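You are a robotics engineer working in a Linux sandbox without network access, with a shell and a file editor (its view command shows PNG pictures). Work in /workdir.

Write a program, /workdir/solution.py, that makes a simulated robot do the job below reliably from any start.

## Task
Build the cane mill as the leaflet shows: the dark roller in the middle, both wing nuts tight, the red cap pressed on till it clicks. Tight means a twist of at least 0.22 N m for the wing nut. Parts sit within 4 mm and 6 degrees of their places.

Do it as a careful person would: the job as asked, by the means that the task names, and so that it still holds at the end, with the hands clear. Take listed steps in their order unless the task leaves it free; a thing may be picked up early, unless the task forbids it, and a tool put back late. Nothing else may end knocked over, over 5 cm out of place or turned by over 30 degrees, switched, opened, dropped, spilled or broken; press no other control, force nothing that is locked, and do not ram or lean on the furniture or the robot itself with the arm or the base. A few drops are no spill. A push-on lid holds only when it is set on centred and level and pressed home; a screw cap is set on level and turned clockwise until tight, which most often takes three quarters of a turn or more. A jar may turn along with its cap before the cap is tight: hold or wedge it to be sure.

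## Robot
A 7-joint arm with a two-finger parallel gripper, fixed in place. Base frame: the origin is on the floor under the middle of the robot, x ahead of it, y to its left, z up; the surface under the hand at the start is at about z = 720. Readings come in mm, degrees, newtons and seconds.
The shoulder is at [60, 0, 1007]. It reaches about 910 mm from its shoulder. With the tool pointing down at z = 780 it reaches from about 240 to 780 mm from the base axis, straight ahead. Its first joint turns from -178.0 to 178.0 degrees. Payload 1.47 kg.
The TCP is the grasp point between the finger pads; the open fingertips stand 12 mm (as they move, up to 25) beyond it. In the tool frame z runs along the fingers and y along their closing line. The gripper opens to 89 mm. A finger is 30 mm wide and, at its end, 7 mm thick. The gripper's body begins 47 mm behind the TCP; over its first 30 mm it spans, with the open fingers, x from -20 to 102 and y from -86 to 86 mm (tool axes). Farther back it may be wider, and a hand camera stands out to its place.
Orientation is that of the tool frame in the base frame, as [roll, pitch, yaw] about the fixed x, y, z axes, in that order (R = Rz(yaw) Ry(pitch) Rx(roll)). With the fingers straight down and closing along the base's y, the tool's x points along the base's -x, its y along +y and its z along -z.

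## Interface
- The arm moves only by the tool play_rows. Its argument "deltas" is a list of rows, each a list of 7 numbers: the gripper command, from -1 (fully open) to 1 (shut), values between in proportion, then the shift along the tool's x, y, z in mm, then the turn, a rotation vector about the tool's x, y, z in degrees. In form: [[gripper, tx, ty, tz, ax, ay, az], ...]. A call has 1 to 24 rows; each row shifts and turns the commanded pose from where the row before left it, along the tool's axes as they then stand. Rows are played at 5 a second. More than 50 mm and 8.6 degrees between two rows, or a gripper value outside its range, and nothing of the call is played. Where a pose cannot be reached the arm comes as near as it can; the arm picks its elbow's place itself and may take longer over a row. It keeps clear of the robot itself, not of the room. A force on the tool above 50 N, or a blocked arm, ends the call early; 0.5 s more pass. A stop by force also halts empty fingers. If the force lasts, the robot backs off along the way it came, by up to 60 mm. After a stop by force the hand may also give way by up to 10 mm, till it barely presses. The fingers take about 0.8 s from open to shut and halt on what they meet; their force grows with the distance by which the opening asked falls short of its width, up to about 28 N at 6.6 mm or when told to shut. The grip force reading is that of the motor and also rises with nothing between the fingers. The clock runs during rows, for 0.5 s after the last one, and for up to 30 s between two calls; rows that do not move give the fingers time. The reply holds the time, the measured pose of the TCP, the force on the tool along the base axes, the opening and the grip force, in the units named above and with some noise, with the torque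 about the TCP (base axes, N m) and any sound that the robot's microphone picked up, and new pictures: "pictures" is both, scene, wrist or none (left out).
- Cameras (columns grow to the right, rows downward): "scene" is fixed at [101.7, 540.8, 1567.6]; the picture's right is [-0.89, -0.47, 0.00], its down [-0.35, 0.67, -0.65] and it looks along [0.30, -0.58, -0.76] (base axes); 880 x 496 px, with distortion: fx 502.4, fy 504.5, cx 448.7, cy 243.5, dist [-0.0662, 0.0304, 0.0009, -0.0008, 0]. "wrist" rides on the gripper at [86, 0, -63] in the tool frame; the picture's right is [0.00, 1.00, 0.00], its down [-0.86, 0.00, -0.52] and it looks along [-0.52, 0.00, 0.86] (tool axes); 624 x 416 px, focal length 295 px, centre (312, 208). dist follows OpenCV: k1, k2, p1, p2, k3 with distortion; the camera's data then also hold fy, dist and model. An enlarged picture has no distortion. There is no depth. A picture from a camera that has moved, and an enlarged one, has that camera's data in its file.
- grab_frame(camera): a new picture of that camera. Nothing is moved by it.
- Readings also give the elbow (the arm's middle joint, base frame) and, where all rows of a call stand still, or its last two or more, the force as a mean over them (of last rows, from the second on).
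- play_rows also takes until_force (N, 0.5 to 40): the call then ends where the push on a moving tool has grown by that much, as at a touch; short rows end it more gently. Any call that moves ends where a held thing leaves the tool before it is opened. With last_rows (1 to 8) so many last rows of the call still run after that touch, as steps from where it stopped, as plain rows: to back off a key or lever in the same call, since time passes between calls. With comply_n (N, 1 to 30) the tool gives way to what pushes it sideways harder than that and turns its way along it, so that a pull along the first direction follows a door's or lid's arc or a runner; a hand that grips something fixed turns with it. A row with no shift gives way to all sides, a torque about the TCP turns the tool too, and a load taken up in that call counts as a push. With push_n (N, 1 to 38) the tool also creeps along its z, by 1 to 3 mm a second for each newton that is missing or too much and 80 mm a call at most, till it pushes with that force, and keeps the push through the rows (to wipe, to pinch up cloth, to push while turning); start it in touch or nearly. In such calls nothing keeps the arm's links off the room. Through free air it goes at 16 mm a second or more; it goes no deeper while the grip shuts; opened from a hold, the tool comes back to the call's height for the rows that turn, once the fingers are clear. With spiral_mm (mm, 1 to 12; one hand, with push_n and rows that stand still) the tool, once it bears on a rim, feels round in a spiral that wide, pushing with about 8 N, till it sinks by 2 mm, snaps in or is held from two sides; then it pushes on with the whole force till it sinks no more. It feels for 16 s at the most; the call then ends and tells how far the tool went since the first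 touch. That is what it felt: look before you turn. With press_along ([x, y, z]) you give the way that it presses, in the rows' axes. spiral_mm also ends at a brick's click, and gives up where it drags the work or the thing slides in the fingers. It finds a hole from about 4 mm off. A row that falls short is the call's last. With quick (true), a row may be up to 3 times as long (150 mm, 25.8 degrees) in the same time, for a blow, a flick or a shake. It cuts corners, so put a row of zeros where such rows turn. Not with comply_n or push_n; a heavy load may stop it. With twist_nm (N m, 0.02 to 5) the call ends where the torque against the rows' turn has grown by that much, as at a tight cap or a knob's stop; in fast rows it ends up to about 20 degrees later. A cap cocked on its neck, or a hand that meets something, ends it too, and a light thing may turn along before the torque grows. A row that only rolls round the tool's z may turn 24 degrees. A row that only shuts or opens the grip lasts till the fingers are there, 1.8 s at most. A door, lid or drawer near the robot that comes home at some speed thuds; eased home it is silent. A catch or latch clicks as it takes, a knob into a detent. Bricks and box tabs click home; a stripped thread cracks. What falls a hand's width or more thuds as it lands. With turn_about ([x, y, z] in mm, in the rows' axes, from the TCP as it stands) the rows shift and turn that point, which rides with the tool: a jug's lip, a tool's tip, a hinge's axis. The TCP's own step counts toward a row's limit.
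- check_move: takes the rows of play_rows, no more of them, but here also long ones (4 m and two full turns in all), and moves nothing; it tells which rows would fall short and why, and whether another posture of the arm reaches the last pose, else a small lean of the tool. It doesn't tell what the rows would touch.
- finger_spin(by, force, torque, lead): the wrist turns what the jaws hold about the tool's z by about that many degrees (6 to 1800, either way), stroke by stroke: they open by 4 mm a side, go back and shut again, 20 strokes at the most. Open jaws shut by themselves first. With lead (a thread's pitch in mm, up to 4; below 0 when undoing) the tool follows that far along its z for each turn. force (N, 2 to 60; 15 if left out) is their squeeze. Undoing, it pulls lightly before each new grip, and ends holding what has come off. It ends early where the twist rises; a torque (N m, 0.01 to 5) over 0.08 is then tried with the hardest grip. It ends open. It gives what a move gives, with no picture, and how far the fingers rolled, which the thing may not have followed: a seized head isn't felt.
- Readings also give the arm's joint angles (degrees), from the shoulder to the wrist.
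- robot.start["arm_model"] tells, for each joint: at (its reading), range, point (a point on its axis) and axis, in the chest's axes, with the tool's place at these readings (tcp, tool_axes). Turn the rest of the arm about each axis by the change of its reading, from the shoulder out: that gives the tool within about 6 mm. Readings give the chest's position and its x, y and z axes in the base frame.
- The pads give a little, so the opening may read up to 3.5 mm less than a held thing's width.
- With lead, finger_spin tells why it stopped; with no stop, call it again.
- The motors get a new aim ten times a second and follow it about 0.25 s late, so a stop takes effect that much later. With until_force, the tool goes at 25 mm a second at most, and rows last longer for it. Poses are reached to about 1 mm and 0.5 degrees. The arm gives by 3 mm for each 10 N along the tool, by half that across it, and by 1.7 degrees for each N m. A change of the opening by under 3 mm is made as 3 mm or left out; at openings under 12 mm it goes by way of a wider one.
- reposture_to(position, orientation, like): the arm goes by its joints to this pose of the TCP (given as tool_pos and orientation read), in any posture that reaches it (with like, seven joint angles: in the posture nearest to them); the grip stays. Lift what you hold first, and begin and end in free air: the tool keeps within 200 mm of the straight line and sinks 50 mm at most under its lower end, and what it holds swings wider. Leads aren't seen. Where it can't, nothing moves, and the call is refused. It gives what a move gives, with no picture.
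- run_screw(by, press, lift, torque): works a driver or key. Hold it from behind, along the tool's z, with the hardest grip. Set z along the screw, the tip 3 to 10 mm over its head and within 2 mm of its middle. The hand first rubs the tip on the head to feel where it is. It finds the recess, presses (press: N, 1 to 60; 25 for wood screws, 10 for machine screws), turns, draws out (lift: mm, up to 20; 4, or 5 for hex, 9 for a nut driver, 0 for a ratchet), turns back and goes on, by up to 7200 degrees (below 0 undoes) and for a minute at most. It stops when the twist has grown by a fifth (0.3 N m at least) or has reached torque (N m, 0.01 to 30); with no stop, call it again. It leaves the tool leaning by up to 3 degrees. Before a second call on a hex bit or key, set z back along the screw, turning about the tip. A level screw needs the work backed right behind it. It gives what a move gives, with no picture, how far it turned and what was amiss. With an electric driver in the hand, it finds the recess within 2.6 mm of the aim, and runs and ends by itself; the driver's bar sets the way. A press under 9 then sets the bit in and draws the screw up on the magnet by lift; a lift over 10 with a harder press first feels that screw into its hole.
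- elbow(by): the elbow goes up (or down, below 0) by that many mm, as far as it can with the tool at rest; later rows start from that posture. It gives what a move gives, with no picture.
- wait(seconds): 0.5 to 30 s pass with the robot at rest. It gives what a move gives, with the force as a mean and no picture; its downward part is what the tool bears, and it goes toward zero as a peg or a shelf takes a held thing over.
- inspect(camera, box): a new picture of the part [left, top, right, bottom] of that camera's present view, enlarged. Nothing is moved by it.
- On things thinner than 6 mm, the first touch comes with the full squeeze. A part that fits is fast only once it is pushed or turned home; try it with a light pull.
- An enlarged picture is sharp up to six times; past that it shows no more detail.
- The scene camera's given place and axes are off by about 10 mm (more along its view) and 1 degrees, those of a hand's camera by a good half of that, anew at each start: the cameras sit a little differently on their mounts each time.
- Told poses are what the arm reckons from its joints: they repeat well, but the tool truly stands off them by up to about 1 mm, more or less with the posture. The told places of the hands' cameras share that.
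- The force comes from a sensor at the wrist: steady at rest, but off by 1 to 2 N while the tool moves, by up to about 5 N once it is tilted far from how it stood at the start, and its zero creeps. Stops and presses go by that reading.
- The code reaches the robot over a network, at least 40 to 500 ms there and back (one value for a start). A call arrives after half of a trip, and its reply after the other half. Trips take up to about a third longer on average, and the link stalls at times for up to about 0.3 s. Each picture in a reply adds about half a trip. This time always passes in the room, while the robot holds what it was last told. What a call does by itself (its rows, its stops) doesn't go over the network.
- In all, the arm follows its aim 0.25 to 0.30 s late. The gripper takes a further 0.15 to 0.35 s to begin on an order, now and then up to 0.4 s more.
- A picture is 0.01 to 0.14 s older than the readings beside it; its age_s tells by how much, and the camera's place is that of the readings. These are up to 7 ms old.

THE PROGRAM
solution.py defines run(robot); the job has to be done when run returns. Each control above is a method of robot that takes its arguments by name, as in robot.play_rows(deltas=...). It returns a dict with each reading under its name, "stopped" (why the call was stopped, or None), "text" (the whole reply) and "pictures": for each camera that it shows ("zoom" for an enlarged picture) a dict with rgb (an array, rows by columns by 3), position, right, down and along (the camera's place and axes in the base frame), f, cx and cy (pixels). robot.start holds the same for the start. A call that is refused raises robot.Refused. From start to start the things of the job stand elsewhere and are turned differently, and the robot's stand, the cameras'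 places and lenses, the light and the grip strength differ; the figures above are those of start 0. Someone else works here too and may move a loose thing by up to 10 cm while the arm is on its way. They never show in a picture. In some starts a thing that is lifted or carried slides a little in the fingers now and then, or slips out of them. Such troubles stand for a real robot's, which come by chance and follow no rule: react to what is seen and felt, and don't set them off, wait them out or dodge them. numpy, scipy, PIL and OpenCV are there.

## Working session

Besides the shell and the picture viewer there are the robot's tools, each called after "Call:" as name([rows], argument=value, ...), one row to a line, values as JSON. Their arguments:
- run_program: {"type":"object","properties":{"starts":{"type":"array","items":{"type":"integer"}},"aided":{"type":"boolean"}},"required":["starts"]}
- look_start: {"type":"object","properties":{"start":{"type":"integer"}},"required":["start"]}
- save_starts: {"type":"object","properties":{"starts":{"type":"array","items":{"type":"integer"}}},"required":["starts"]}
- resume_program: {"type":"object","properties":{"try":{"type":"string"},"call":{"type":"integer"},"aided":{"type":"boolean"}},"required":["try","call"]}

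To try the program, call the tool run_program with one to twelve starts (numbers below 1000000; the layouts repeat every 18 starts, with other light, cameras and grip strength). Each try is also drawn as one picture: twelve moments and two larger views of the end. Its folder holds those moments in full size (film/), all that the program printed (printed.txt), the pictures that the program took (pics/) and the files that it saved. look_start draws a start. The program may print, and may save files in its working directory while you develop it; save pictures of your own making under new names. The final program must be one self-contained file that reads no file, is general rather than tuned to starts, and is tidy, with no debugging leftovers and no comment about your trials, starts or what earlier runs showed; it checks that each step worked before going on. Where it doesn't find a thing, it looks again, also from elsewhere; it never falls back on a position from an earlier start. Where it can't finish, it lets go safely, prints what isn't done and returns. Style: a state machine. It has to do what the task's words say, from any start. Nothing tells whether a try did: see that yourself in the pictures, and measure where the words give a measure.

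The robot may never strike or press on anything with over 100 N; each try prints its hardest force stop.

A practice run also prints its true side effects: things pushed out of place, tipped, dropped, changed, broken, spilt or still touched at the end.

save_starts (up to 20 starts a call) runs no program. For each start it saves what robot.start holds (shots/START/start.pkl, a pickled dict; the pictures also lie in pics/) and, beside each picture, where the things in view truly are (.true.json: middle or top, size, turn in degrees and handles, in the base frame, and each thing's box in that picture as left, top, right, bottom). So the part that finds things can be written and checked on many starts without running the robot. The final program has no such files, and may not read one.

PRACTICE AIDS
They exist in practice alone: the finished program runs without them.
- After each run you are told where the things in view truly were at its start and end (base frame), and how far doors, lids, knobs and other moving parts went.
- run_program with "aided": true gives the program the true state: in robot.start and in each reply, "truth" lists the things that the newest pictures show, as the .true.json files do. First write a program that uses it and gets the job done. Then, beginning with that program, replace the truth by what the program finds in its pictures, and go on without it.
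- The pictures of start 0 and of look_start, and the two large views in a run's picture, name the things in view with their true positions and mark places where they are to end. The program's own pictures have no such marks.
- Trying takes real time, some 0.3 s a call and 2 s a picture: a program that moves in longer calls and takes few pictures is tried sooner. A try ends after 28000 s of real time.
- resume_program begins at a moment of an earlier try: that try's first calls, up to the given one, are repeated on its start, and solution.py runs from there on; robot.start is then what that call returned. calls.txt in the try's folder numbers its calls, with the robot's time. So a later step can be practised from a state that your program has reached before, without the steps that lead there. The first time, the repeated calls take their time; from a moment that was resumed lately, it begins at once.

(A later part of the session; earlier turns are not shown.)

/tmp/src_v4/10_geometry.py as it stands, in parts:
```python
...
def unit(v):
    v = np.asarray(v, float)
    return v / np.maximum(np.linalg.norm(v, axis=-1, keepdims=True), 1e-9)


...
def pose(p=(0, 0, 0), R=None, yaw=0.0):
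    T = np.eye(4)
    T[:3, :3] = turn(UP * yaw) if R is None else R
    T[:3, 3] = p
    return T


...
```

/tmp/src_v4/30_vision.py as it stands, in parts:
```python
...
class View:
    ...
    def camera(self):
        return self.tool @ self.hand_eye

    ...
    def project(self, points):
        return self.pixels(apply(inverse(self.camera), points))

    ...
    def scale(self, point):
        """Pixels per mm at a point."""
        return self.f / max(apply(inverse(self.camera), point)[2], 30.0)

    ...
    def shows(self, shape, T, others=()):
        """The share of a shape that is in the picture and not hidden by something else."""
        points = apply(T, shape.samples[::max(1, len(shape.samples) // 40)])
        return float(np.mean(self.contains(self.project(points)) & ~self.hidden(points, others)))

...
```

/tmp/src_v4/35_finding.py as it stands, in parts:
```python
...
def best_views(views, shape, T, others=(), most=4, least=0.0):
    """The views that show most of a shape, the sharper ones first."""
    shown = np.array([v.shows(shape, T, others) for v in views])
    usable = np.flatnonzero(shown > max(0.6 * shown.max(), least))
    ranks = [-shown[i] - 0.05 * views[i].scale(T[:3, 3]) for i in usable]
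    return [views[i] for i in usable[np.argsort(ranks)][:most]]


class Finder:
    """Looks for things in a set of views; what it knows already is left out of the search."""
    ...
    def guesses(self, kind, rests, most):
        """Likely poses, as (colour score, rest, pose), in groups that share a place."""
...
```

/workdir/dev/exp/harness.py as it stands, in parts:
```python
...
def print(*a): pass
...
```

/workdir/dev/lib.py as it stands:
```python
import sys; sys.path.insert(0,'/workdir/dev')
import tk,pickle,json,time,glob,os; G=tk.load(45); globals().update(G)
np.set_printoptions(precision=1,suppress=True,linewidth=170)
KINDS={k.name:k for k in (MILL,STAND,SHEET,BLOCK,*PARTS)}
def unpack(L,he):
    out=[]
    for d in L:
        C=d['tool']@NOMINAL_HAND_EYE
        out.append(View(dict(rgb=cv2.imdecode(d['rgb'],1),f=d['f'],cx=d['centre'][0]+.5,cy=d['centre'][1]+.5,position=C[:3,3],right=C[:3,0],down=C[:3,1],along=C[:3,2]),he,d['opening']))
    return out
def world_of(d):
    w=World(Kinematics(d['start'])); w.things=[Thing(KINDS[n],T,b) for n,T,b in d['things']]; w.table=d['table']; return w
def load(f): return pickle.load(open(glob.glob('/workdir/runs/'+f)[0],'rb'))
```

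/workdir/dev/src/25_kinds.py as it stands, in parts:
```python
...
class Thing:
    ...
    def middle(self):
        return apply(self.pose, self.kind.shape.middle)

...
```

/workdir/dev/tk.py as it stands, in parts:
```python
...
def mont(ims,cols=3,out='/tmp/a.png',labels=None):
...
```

Call:
run_program(starts=[0])

```text
start 0: the program ran to its end; ended at 129 s after 32 calls; force stops 0; side effects: none; picture: runs/025_start0/film.png
truly, at the start (base frame, mm): pale roller middle [516.0, 271.0, 786.0], turned 123.0 degrees; brass bush middle [480.0, 371.0, 731.0], turned 58.0 degrees; brass bush middle [491.0, 115.0, 731.0], turned 29.0 degrees; brass bush middle [407.0, 152.0, 731.0], turned 77.0 degrees; black pillar middle [373.0, -313.0, 757.0], turned 19.0 degrees; brass bush middle [347.0, 184.0, 731.0], turned -88.0 degrees; brass bush middle [466.0, 187.0, 731.0], turned 78.0 degrees; brass bush middle [411.0, 220.0, 731.0], turned -63.0 degrees; dark king roller middle [695.0, 15.0, 798.0], turned -158.0 degrees; red head beam middle [459.0, -288.0, 726.0], turned -99.0 degrees; yellow gear middle [683.0, -197.0, 731.0], turned 127.0 degrees; yellow gear middle [366.0, -419.0, 731.0], turned -114.0 degrees; black pillar middle [552.0, -520.0, 757.0], turned -103.0 degrees; yellow gear middle [467.0, -525.0, 731.0], turned 37.0 degrees; mill crank middle [344.0, -206.0, 751.0], turned 36.0 degrees; juice strainer middle [440.0, 26.0, 744.0], turned -116.0 degrees
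truly, at the end (base frame, mm): pale roller middle [516.0, 271.0, 786.0], turned 123.0 degrees; brass bush middle [480.0, 371.0, 731.0], turned 58.0 degrees; brass bush middle [491.0, 115.0, 731.0], turned 29.0 degrees; brass bush middle [407.0, 152.0, 731.0], turned 77.0 degrees; black pillar middle [373.0, -313.0, 757.0], turned 19.0 degrees; brass bush middle [347.0, 184.0, 731.0], turned -88.0 degrees; brass bush middle [466.0, 187.0, 731.0], turned 78.0 degrees; brass bush middle [411.0, 220.0, 731.0], turned -63.0 degrees; dark king roller middle [695.0, 15.0, 798.0], turned -158.0 degrees; red head beam middle [459.0, -288.0, 726.0], turned -99.0 degrees; yellow gear middle [683.0, -197.0, 731.0], turned 127.0 degrees; yellow gear middle [366.0, -419.0, 731.0], turned -114.0 degrees; black pillar middle [552.0, -520.0, 757.0], turned -103.0 degrees; yellow gear middle [467.0, -525.0, 731.0], turned 37.0 degrees; mill crank middle [344.0, -206.0, 751.0], turned 36.0 degrees; juice strainer middle [440.0, 26.0, 744.0], turned -116.0 degrees
z.04 asked [0.0, 0.0, 1.92, 0.0, 0.0, 0.0] got [0.0, 0.0, 0.0] [0.0, 0.0, 0.0]
z.06 asked [0.0, 0.0, 2.88, 0.0, 0.0, 0.0] got [0.1, -0.2, -5.0] [0.0, 0.0, 0.0]
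z.14 asked [0.0, 0.0, 6.72, 0.0, 0.0, 0.0] got [-0.2, -0.1, -4.2] [0.0, 0.0, 0.0]
z.26 asked [0.0, 0.0, 12.48, 0.0, 0.0, 0.0] got [-0.1, 0.1, -14.4] [0.0, 0.0, 0.0]
x.04 asked [1.92, 0.0, 0.0, 0.0, 0.0, 0.0] got [0.0, 0.0, 0.0] [0.0, 0.0, 0.0]
x.14 asked [6.72, 0.0, 0.0, 0.0, 0.0, 0.0] got [-4.3, 0.3, -0.9] [0.0, 0.0, 0.0]
rz.04 asked [0.0, 0.0, 0.0, 0.0, 0.0, 1.92] got [0.0, 0.0, 0.0] [0.0, 0.0, -2.0]
rz.14 asked [0.0, 0.0, 0.0, 0.0, 0.0, 6.72] got [0.0, 0.0, 0.0] [0.0, 0.0, -6.5]
rx.04 asked [0.0, 0.0, 0.0, 1.92, 0.0, 0.0] got [-0.2, -0.2, 0.0] [2.1, 0.1, -0.1]
z.04+rz asked [0.0, 0.0, 1.92, 0.0, 0.0, -96.0] got [-0.2, 0.1, 0.7] [-2.2, -2.2, 95.8]
z.14+rz12 asked [0.0, 0.0, 3.36, 0.0, 0.0, -216.0] got [0.7, -0.1, -2.1] [1.0, 3.8, -143.8]
```

```bash
cd /workdir/runs; for f in 0*/log.txt; do grep -HE "thud|left the tool" $f | grep -v "3r z0" | sed -E 's/log.txt: *//; s/F \[[^]]*\] Mz [-0-9.]*//; s/; the commanded.*//' | cut -c1-170; done; grep -h "found \[" 0*/log.txt | cut -c1-110 | sort | uniq | head -20
```

```text
018_start0/102 t203 rows 2r z-74 -> at [582.2 -80.4 849.5]  w 20.40 @2: the held thing left the tool
020_start0/118 t195 rows 7r z-27 -> at [572. -80.1 799.4]  w 18.80 @7: the held thing left the tool
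020_start0/144 t248 rows 3r z-10 -> at [580.4 -29.5 799.3]  w 17.90 @3: the held thing left the tool
020_start0/157 t269 rows 6r z-195 -> part [-89.3 195.9 161.5] yaw -160.7 tilt 0.1  w 0.00 @4: the held thing left the tool
020_start0/157 TROUBLE in pick: the way up was stopped (stopped in row 4: the held thing left the tool
022_start5/86 t146 rows 3r z-30 -> part [-210.3 270.2 31.2] yaw -134.7 tilt 0.2  w 0.00 @3: the held thing left the tool
022_start5/86 TROUBLE in pick: a move did not arrive (stopped in row 3: the held thing left the tool
022_start5/162 t264 rows 7r z-195 -> part [150.8 306.2 158.3] yaw -150.7 tilt 0.1  w 0.00 heard: thud | @5: the held thing left the tool
022_start5/162 TROUBLE in pick: the way up was stopped (stopped in row 5: the held thing left the tool
023_start5/156 t260 rows 9r z-225 -> part [-196.6 -16.7 181.3] yaw 168.8 tilt 0.3  w 0.00 @7: the held thing left the tool
023_start5/156 TROUBLE in pick: the way up was stopped (stopped in row 7: the held thing left the tool
023_start6/103 t181 rows 9r z-225 -> part [115. 248.7 73.8] yaw -151.2 tilt 0.1  w 0.00 @5: the held thing left the tool
023_start6/103 TROUBLE in pick: the way up was stopped (stopped in row 5: the held thing left the tool
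023_start6/490 t965 reposture_to -> part [-10.4 150.4 253.3] yaw -145.7 tilt 0.1  w 0.00 heard: thud | stopped: the held thing left the tool
023_start6/490 TROUBLE in seat: a move over the table was stopped (the held thing left the tool
024_start28/258 t489 rows 18r z1 {twist_nm: 0.1} -> part [-0.3 101.4 130.7] yaw 144.8 tilt 0.1  w 0.00 @7: the held thing left the tool
  found [] missing []
  found [] missing [bush]
  found [] missing [wing nut]
  found [bush [315.5 -96.7 731.5]@180] missing []
  found [bush [332.8 -46.6 731.5]@0] missing []
  found [bush [595.5 220.1 732.6]@1] missing []
  found [rack [571.8 148.3 734.]@0, bush [660. 249.6 731.5]@0] missing []
  found [red cap [567.2 -393.6 726.2]@0] missing [bush]
  found [red cap [569.1 -389.9 726.2]@0] missing [bush]
  found [strainer [316.4 -87.7 743.6]@0] missing []
  found [wing nut [323.8 -235.6 729.4]@90] missing []
  found [wing nut [340.1 -233.3 729.3]@90] missing []
  found [wing nut [425.5 -107.7 729.3]@90] missing []
  found [wing nut [425.5 -107.8 729.3]@90] missing []
  found [wing nut [425.6 -107.7 729.3]@90] missing []
  found [wing nut [425.7 -108. 729.3]@90] missing []
  found [wing nut [427.6 -110.3 729.3]@90] missing [bush]
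  found [wing nut [462.8 346. 729.3]@90] missing [wing nut]
  found [wing nut [737.6 582.8 732.1]@0] missing []
```

```bash
cd /workdir/runs; grep -E "^X (stroke|tight|end)|twist|CHECK|TROUBLE" 024_start21/log.txt | sed -n '24,50p' | grep -v "18r z1 .*w [0-9.]* $" | sed -E 's/xy \[[^]]*\]//' | cut -c1-200; echo; grep -E "^X (stroke|tight|end)|twist|CHECK|TROUBLE" 024_start28/log.txt | sed -n '28,50p' | grep -v "18r z1 .*w [0-9.]* $"| sed -E 's/xy \[[^]]*\]//' | cut -c1-160 | head -8; grep -h "fit wing_nut" 024_start21/log.txt | sed -n '10,18p' | cut -c1-100
```

```text
X stroke h 6.61  q7 151.50 F [-11.5 -7.8 2.4] M [-6. 6. 1.] w 4.80
X stroke h 5.51  q7 151.50 F [-11.5 -8. 2.5] M [-11. 2. 2.] w 4.80
X stroke h 5.81  q7 151.30 F [-13. -9.1 3.1] M [-13. -2. 2.] w 4.80
  276 t519 rows 18r z1 {twist_nm: 0.1} -> part [3.3 104.7 138.2] yaw 171.2 tilt 0.5 F [-2.6 0.5 0.6] Mz -0.07 w 5.30 @5: the torque grew by the amount asked
X stroke h 7.01  q7 11.50 F [-2.6 0.5 0.6] M [-11. -32. -7.] w 5.30
X tight h 7.01  q7 13.80 F [-0.5 -0.4 0.1] M [-10. -33. 16.] w 5.30
X tight h 7.11  q7 16.80 F [-0.3 -0.7 0.1] M [-1. 30. 28.] w 5.30
X tight h 7.11  q7 19.80 F [-0.6 -0.7 0.2] M [1. 28. 38.] w 5.30
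X end h 6.01  q7 19.80 F [-0.6 -0.7 0.2] M [1. 28. 38.] w 5.30
281 [909s] CHECK left wing nut
294 TROUBLE in pick: the fingers met something on their way to the wing nut
314 TROUBLE in pick: the fingers met something on their way to the wing nut
334 TROUBLE in pick: the fingers met something on their way to the wing nut
354 TROUBLE in pick: the fingers met something on their way to the wing nut
 if len(s.troubles)>=MAX_TROUBLE: raise SystemError(str(e))

X stroke h -2.85  q7 152.50 F [9.5 13.2 -0.8] M [21. -19. 3.] w 4.80
  258 t489 rows 18r z1 {twist_nm: 0.1} -> part [-0.3 101.4 130.7] yaw 144.8 tilt 0.1 F [0.3 0.2 0.8] Mz 0.01 w 0.00 @7: the held thing left the tool
X stroke h -0.55  q7 51.40 F [0.3 0.2 0.8] M [-5. 0. 1.] w 0.00
X tight h -0.55  q7 54.20 F [0.1 0.2 0.2] M [-3. -1. 0.] w 0.00
X tight h -0.55  q7 57.20 F [0.2 0.1 0.1] M [-4. 0. 1.] w 0.00
X tight h -0.65  q7 60.20 F [0.2 0. 0.] M [-4. -1. 0.] w 0.00
X tight h -0.65  q7 63.10 F [0.2 0.1 0.1] M [-2. -1. 1.] w 0.00
X tight h -0.65  q7 66.20 F [0.3 0.1 0.2] M [-3. 1. 0.] w 0.00
  209 fit wing_nut s 0.52 d(tool) [0.1 0. -0.] rot [0. -0. -0.]
  217 fit wing_nut s 0.80 d(tool) [0.2 -0.7 0.3] rot [-0.1 0.5 0.]
  229 fit wing_nut s 0.88 d(tool) [0.3 0.5 0.] rot [0.1 0.5 0.1]
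  233 fit wing_nut s 0.64 d(tool) [0.2 -0.7 -1.] rot [0. -0.3 0.2]
  250 fit wing_nut s 0.86 d(tool) [0.1 -0.3 -0.2] rot [-0.1 -0. -0.]
  267 fit wing_nut s 0.83 d(tool) [0.8 -0.5 0.2] rot [0.1 0.1 0.1]
  280 fit wing_nut s 0.80 d(tool) [-0.1 -0.5 1.4] rot [0.1 0.1 -0.1]
  284 fit wing_nut s 0.92 d(tool) [0.3 0.2 -1.3] rot [0. -0.1 -0.9]
  291 fit wing_nut s 0.77 d(tool) [0.2 0.2 -0.2] rot [-0.1 0.2 0.6]
```

```bash
cd /workdir/runs; python - <<'EOF'
exec(open('/workdir/dev/lib.py').read())
s=load('023_start6/snap_60.pkl'); w=world_of(s); V=unpack(load('023_start6/sweep1.pkl'),s['he'])
ims=[cv2.imread('/workdir/runs/023_start6/ov_0077_strainer.jpg')[...,::-1],cv2.imread('/workdir/runs/023_start6/ov_0091_strainer.jpg')[...,::-1],cv2.imread('/workdir/runs/023_start6/ov_0333_head_beam.jpg')[...,::-1]]
ims=[cv2.resize(i,(416,277),interpolation=cv2.INTER_AREA) for i in ims]
for k in (GEARS,CRANKS,CAPS):
    t=w.all(k)[0]; v=best_views(V,*t.body)[0]; u=v.project(t.middle[None])[0]; r=t.kind.shape.radius*v.scale(t.middle)*1.2
    M=np.array([[138/r,0,208-u[0]*138/r],[0,138/r,138-u[1]*138/r]]); ims.append(cv2.warpAffine(v.rgb,M,(416,277),flags=cv2.INTER_CUBIC))
tk.mont(ims,3)
EOF
```

```text
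(no output)
```

View /tmp/a.png

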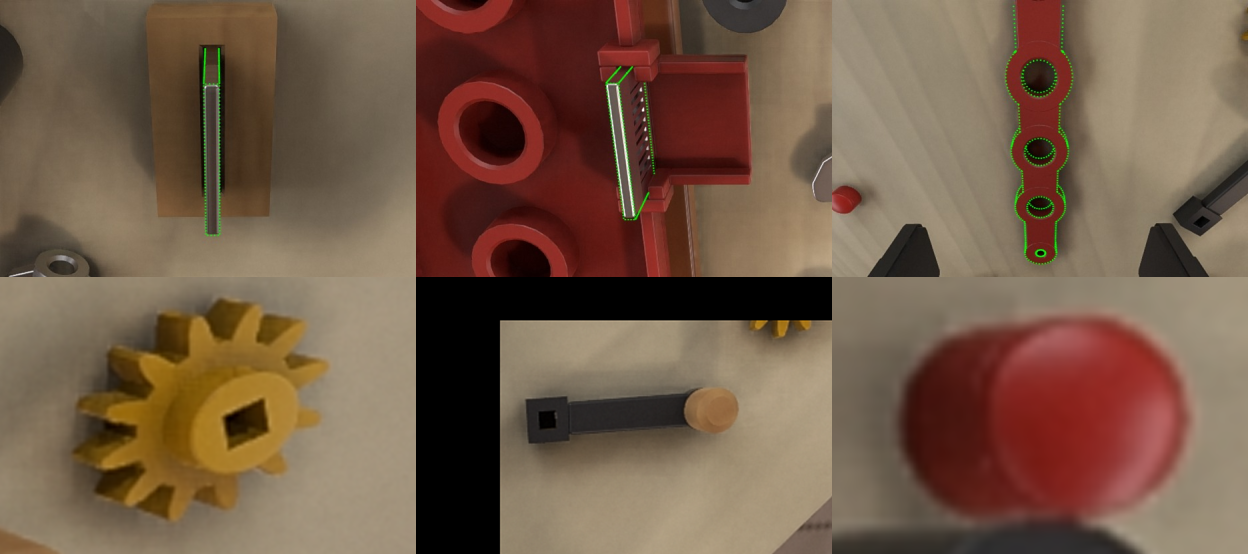

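```bash
cd /workdir/runs; python - <<'EOF'
exec(open('/workdir/dev/lib.py').read())
ims=[]
for r in ('023_start6','023_start5','024_start21','024_start28'):
    s=pickle.load(open(sorted(glob.glob(f'/workdir/runs/{r}/snap_*.pkl'),key=lambda f:int(f.split('_')[-1][:-4]))[0],'rb')); w=world_of(s); V=unpack(load(r+'/sweep1.pkl'),s['he'])
    t=w.all(STRAINERS)[0]
    V=[v for v in V if v.shows(*t.body)>0.9]
    V.sort(key=lambda v:-abs(unit(v.camera[:3,3]-t.middle)@t.pose[:3,1])*v.scale(t.middle)**2)
    v=V[0]; u=v.project(t.middle[None])[0]; r=t.kind.shape.radius*v.scale(t.middle)*1.2
    M=np.array([[150/r,0,150-u[0]*150/r],[0,150/r,150-u[1]*150/r]]); ims.append(cv2.warpAffine(v.rgb,M,(300,300),flags=cv2.INTER_CUBIC))
tk.mont(ims,4)
EOF
ls /workdir/runs/00[2-8]*/pics | head -40 | tr '\n' ' '
```

```text
/workdir/runs/002_start0/pics: 000_scene.json 000_scene.png 000_wrist.json 000_wrist.png 001_zoom.json 001_zoom.png 002_zoom.json 002_zoom.png 003_zoom.json 003_zoom.png 004_zoom.json 004_zoom.png 005_zoom.json 005_zoom.png 006_zoom.json 006_zoom.png 007_zoom.json 007_zoom.png 008_zoom.json 008_zoom.png 009_zoom.json 009_zoom.png  /workdir/runs/003_start2/pics: 000_scene.json 000_scene.png 000_wrist.json 000_wrist.png  /workdir/runs/004_start0/pics: 000_scene.json 000_scene.png 000_wrist.json 000_wrist.png 001_wrist.json 001_wrist.png 002_wrist.json 002_wrist.png 003_zoom.json 
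```

View /tmp/a.png

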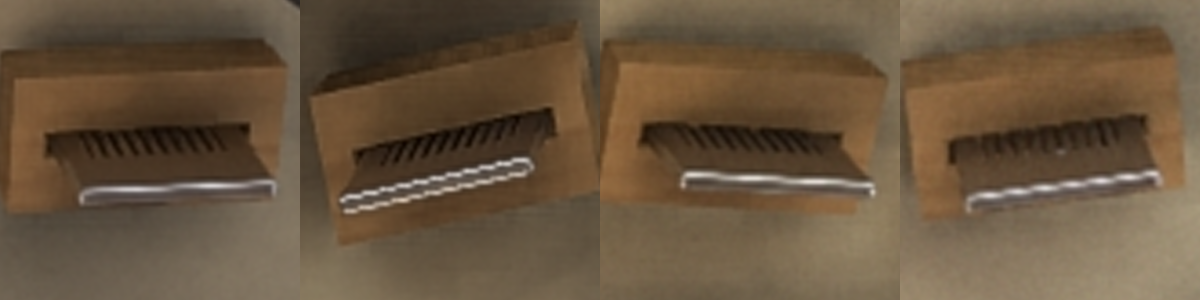

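```bash
cd /workdir/dev; python - <<'EOF'
exec(open('/workdir/dev/lib.py').read())
d=load('023_start6/search500.pkl'); s=d['snap']; V=unpack(d['views'],s['he']); w=world_of(s)
known=[t for i,t in enumerate(w.things) if i not in d['new']]
F=Finder(V,s['hue'],known,w.table)
ims=[]
for k in (0,3,4):
    ims+= [np.dstack([F.paints[k]['steel']*F.free[k]['steel']]*3), np.dstack([255-F.paints[k]['table']]*3)]
tk.mont([cv2.resize(i,None,fx=.66,fy=.66,interpolation=cv2.INTER_AREA) for i in ims[0::2]+ims[1::2]],3)
for g in F.guesses(NUTS,NUTS.rests,6): print([(round(c,2),r,T[:2,3]) for c,r,T in g])
EOF
```

```text
[(0.57, 90, array([716. , 580.1])), (0.5, 0, array([728., 576.])), (0.5, 180, array([716., 572.]))]
[(0.54, 90, array([768. , 131.9])), (0.5, 0, array([780., 140.])), (0.54, 180, array([768., 148.]))]
[(0.52, 90, array([ 176.2, -125.3])), (0.44, 0, array([ 188., -124.])), (0.5, 180, array([ 196., -120.]))]
[(0.52, 90, array([640. , 580.1])), (0.44, 0, array([660., 576.])), (0.39, 180, array([624., 572.]))]
[(0.52, 90, array([364. , 580.1])), (0.44, 0, array([376., 576.])), (0.39, 180, array([364., 572.]))]
[(0.52, 90, array([552. , 584.1])), (0.44, 0, array([560., 576.])), (0.39, 180, array([572., 572.]))]
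```

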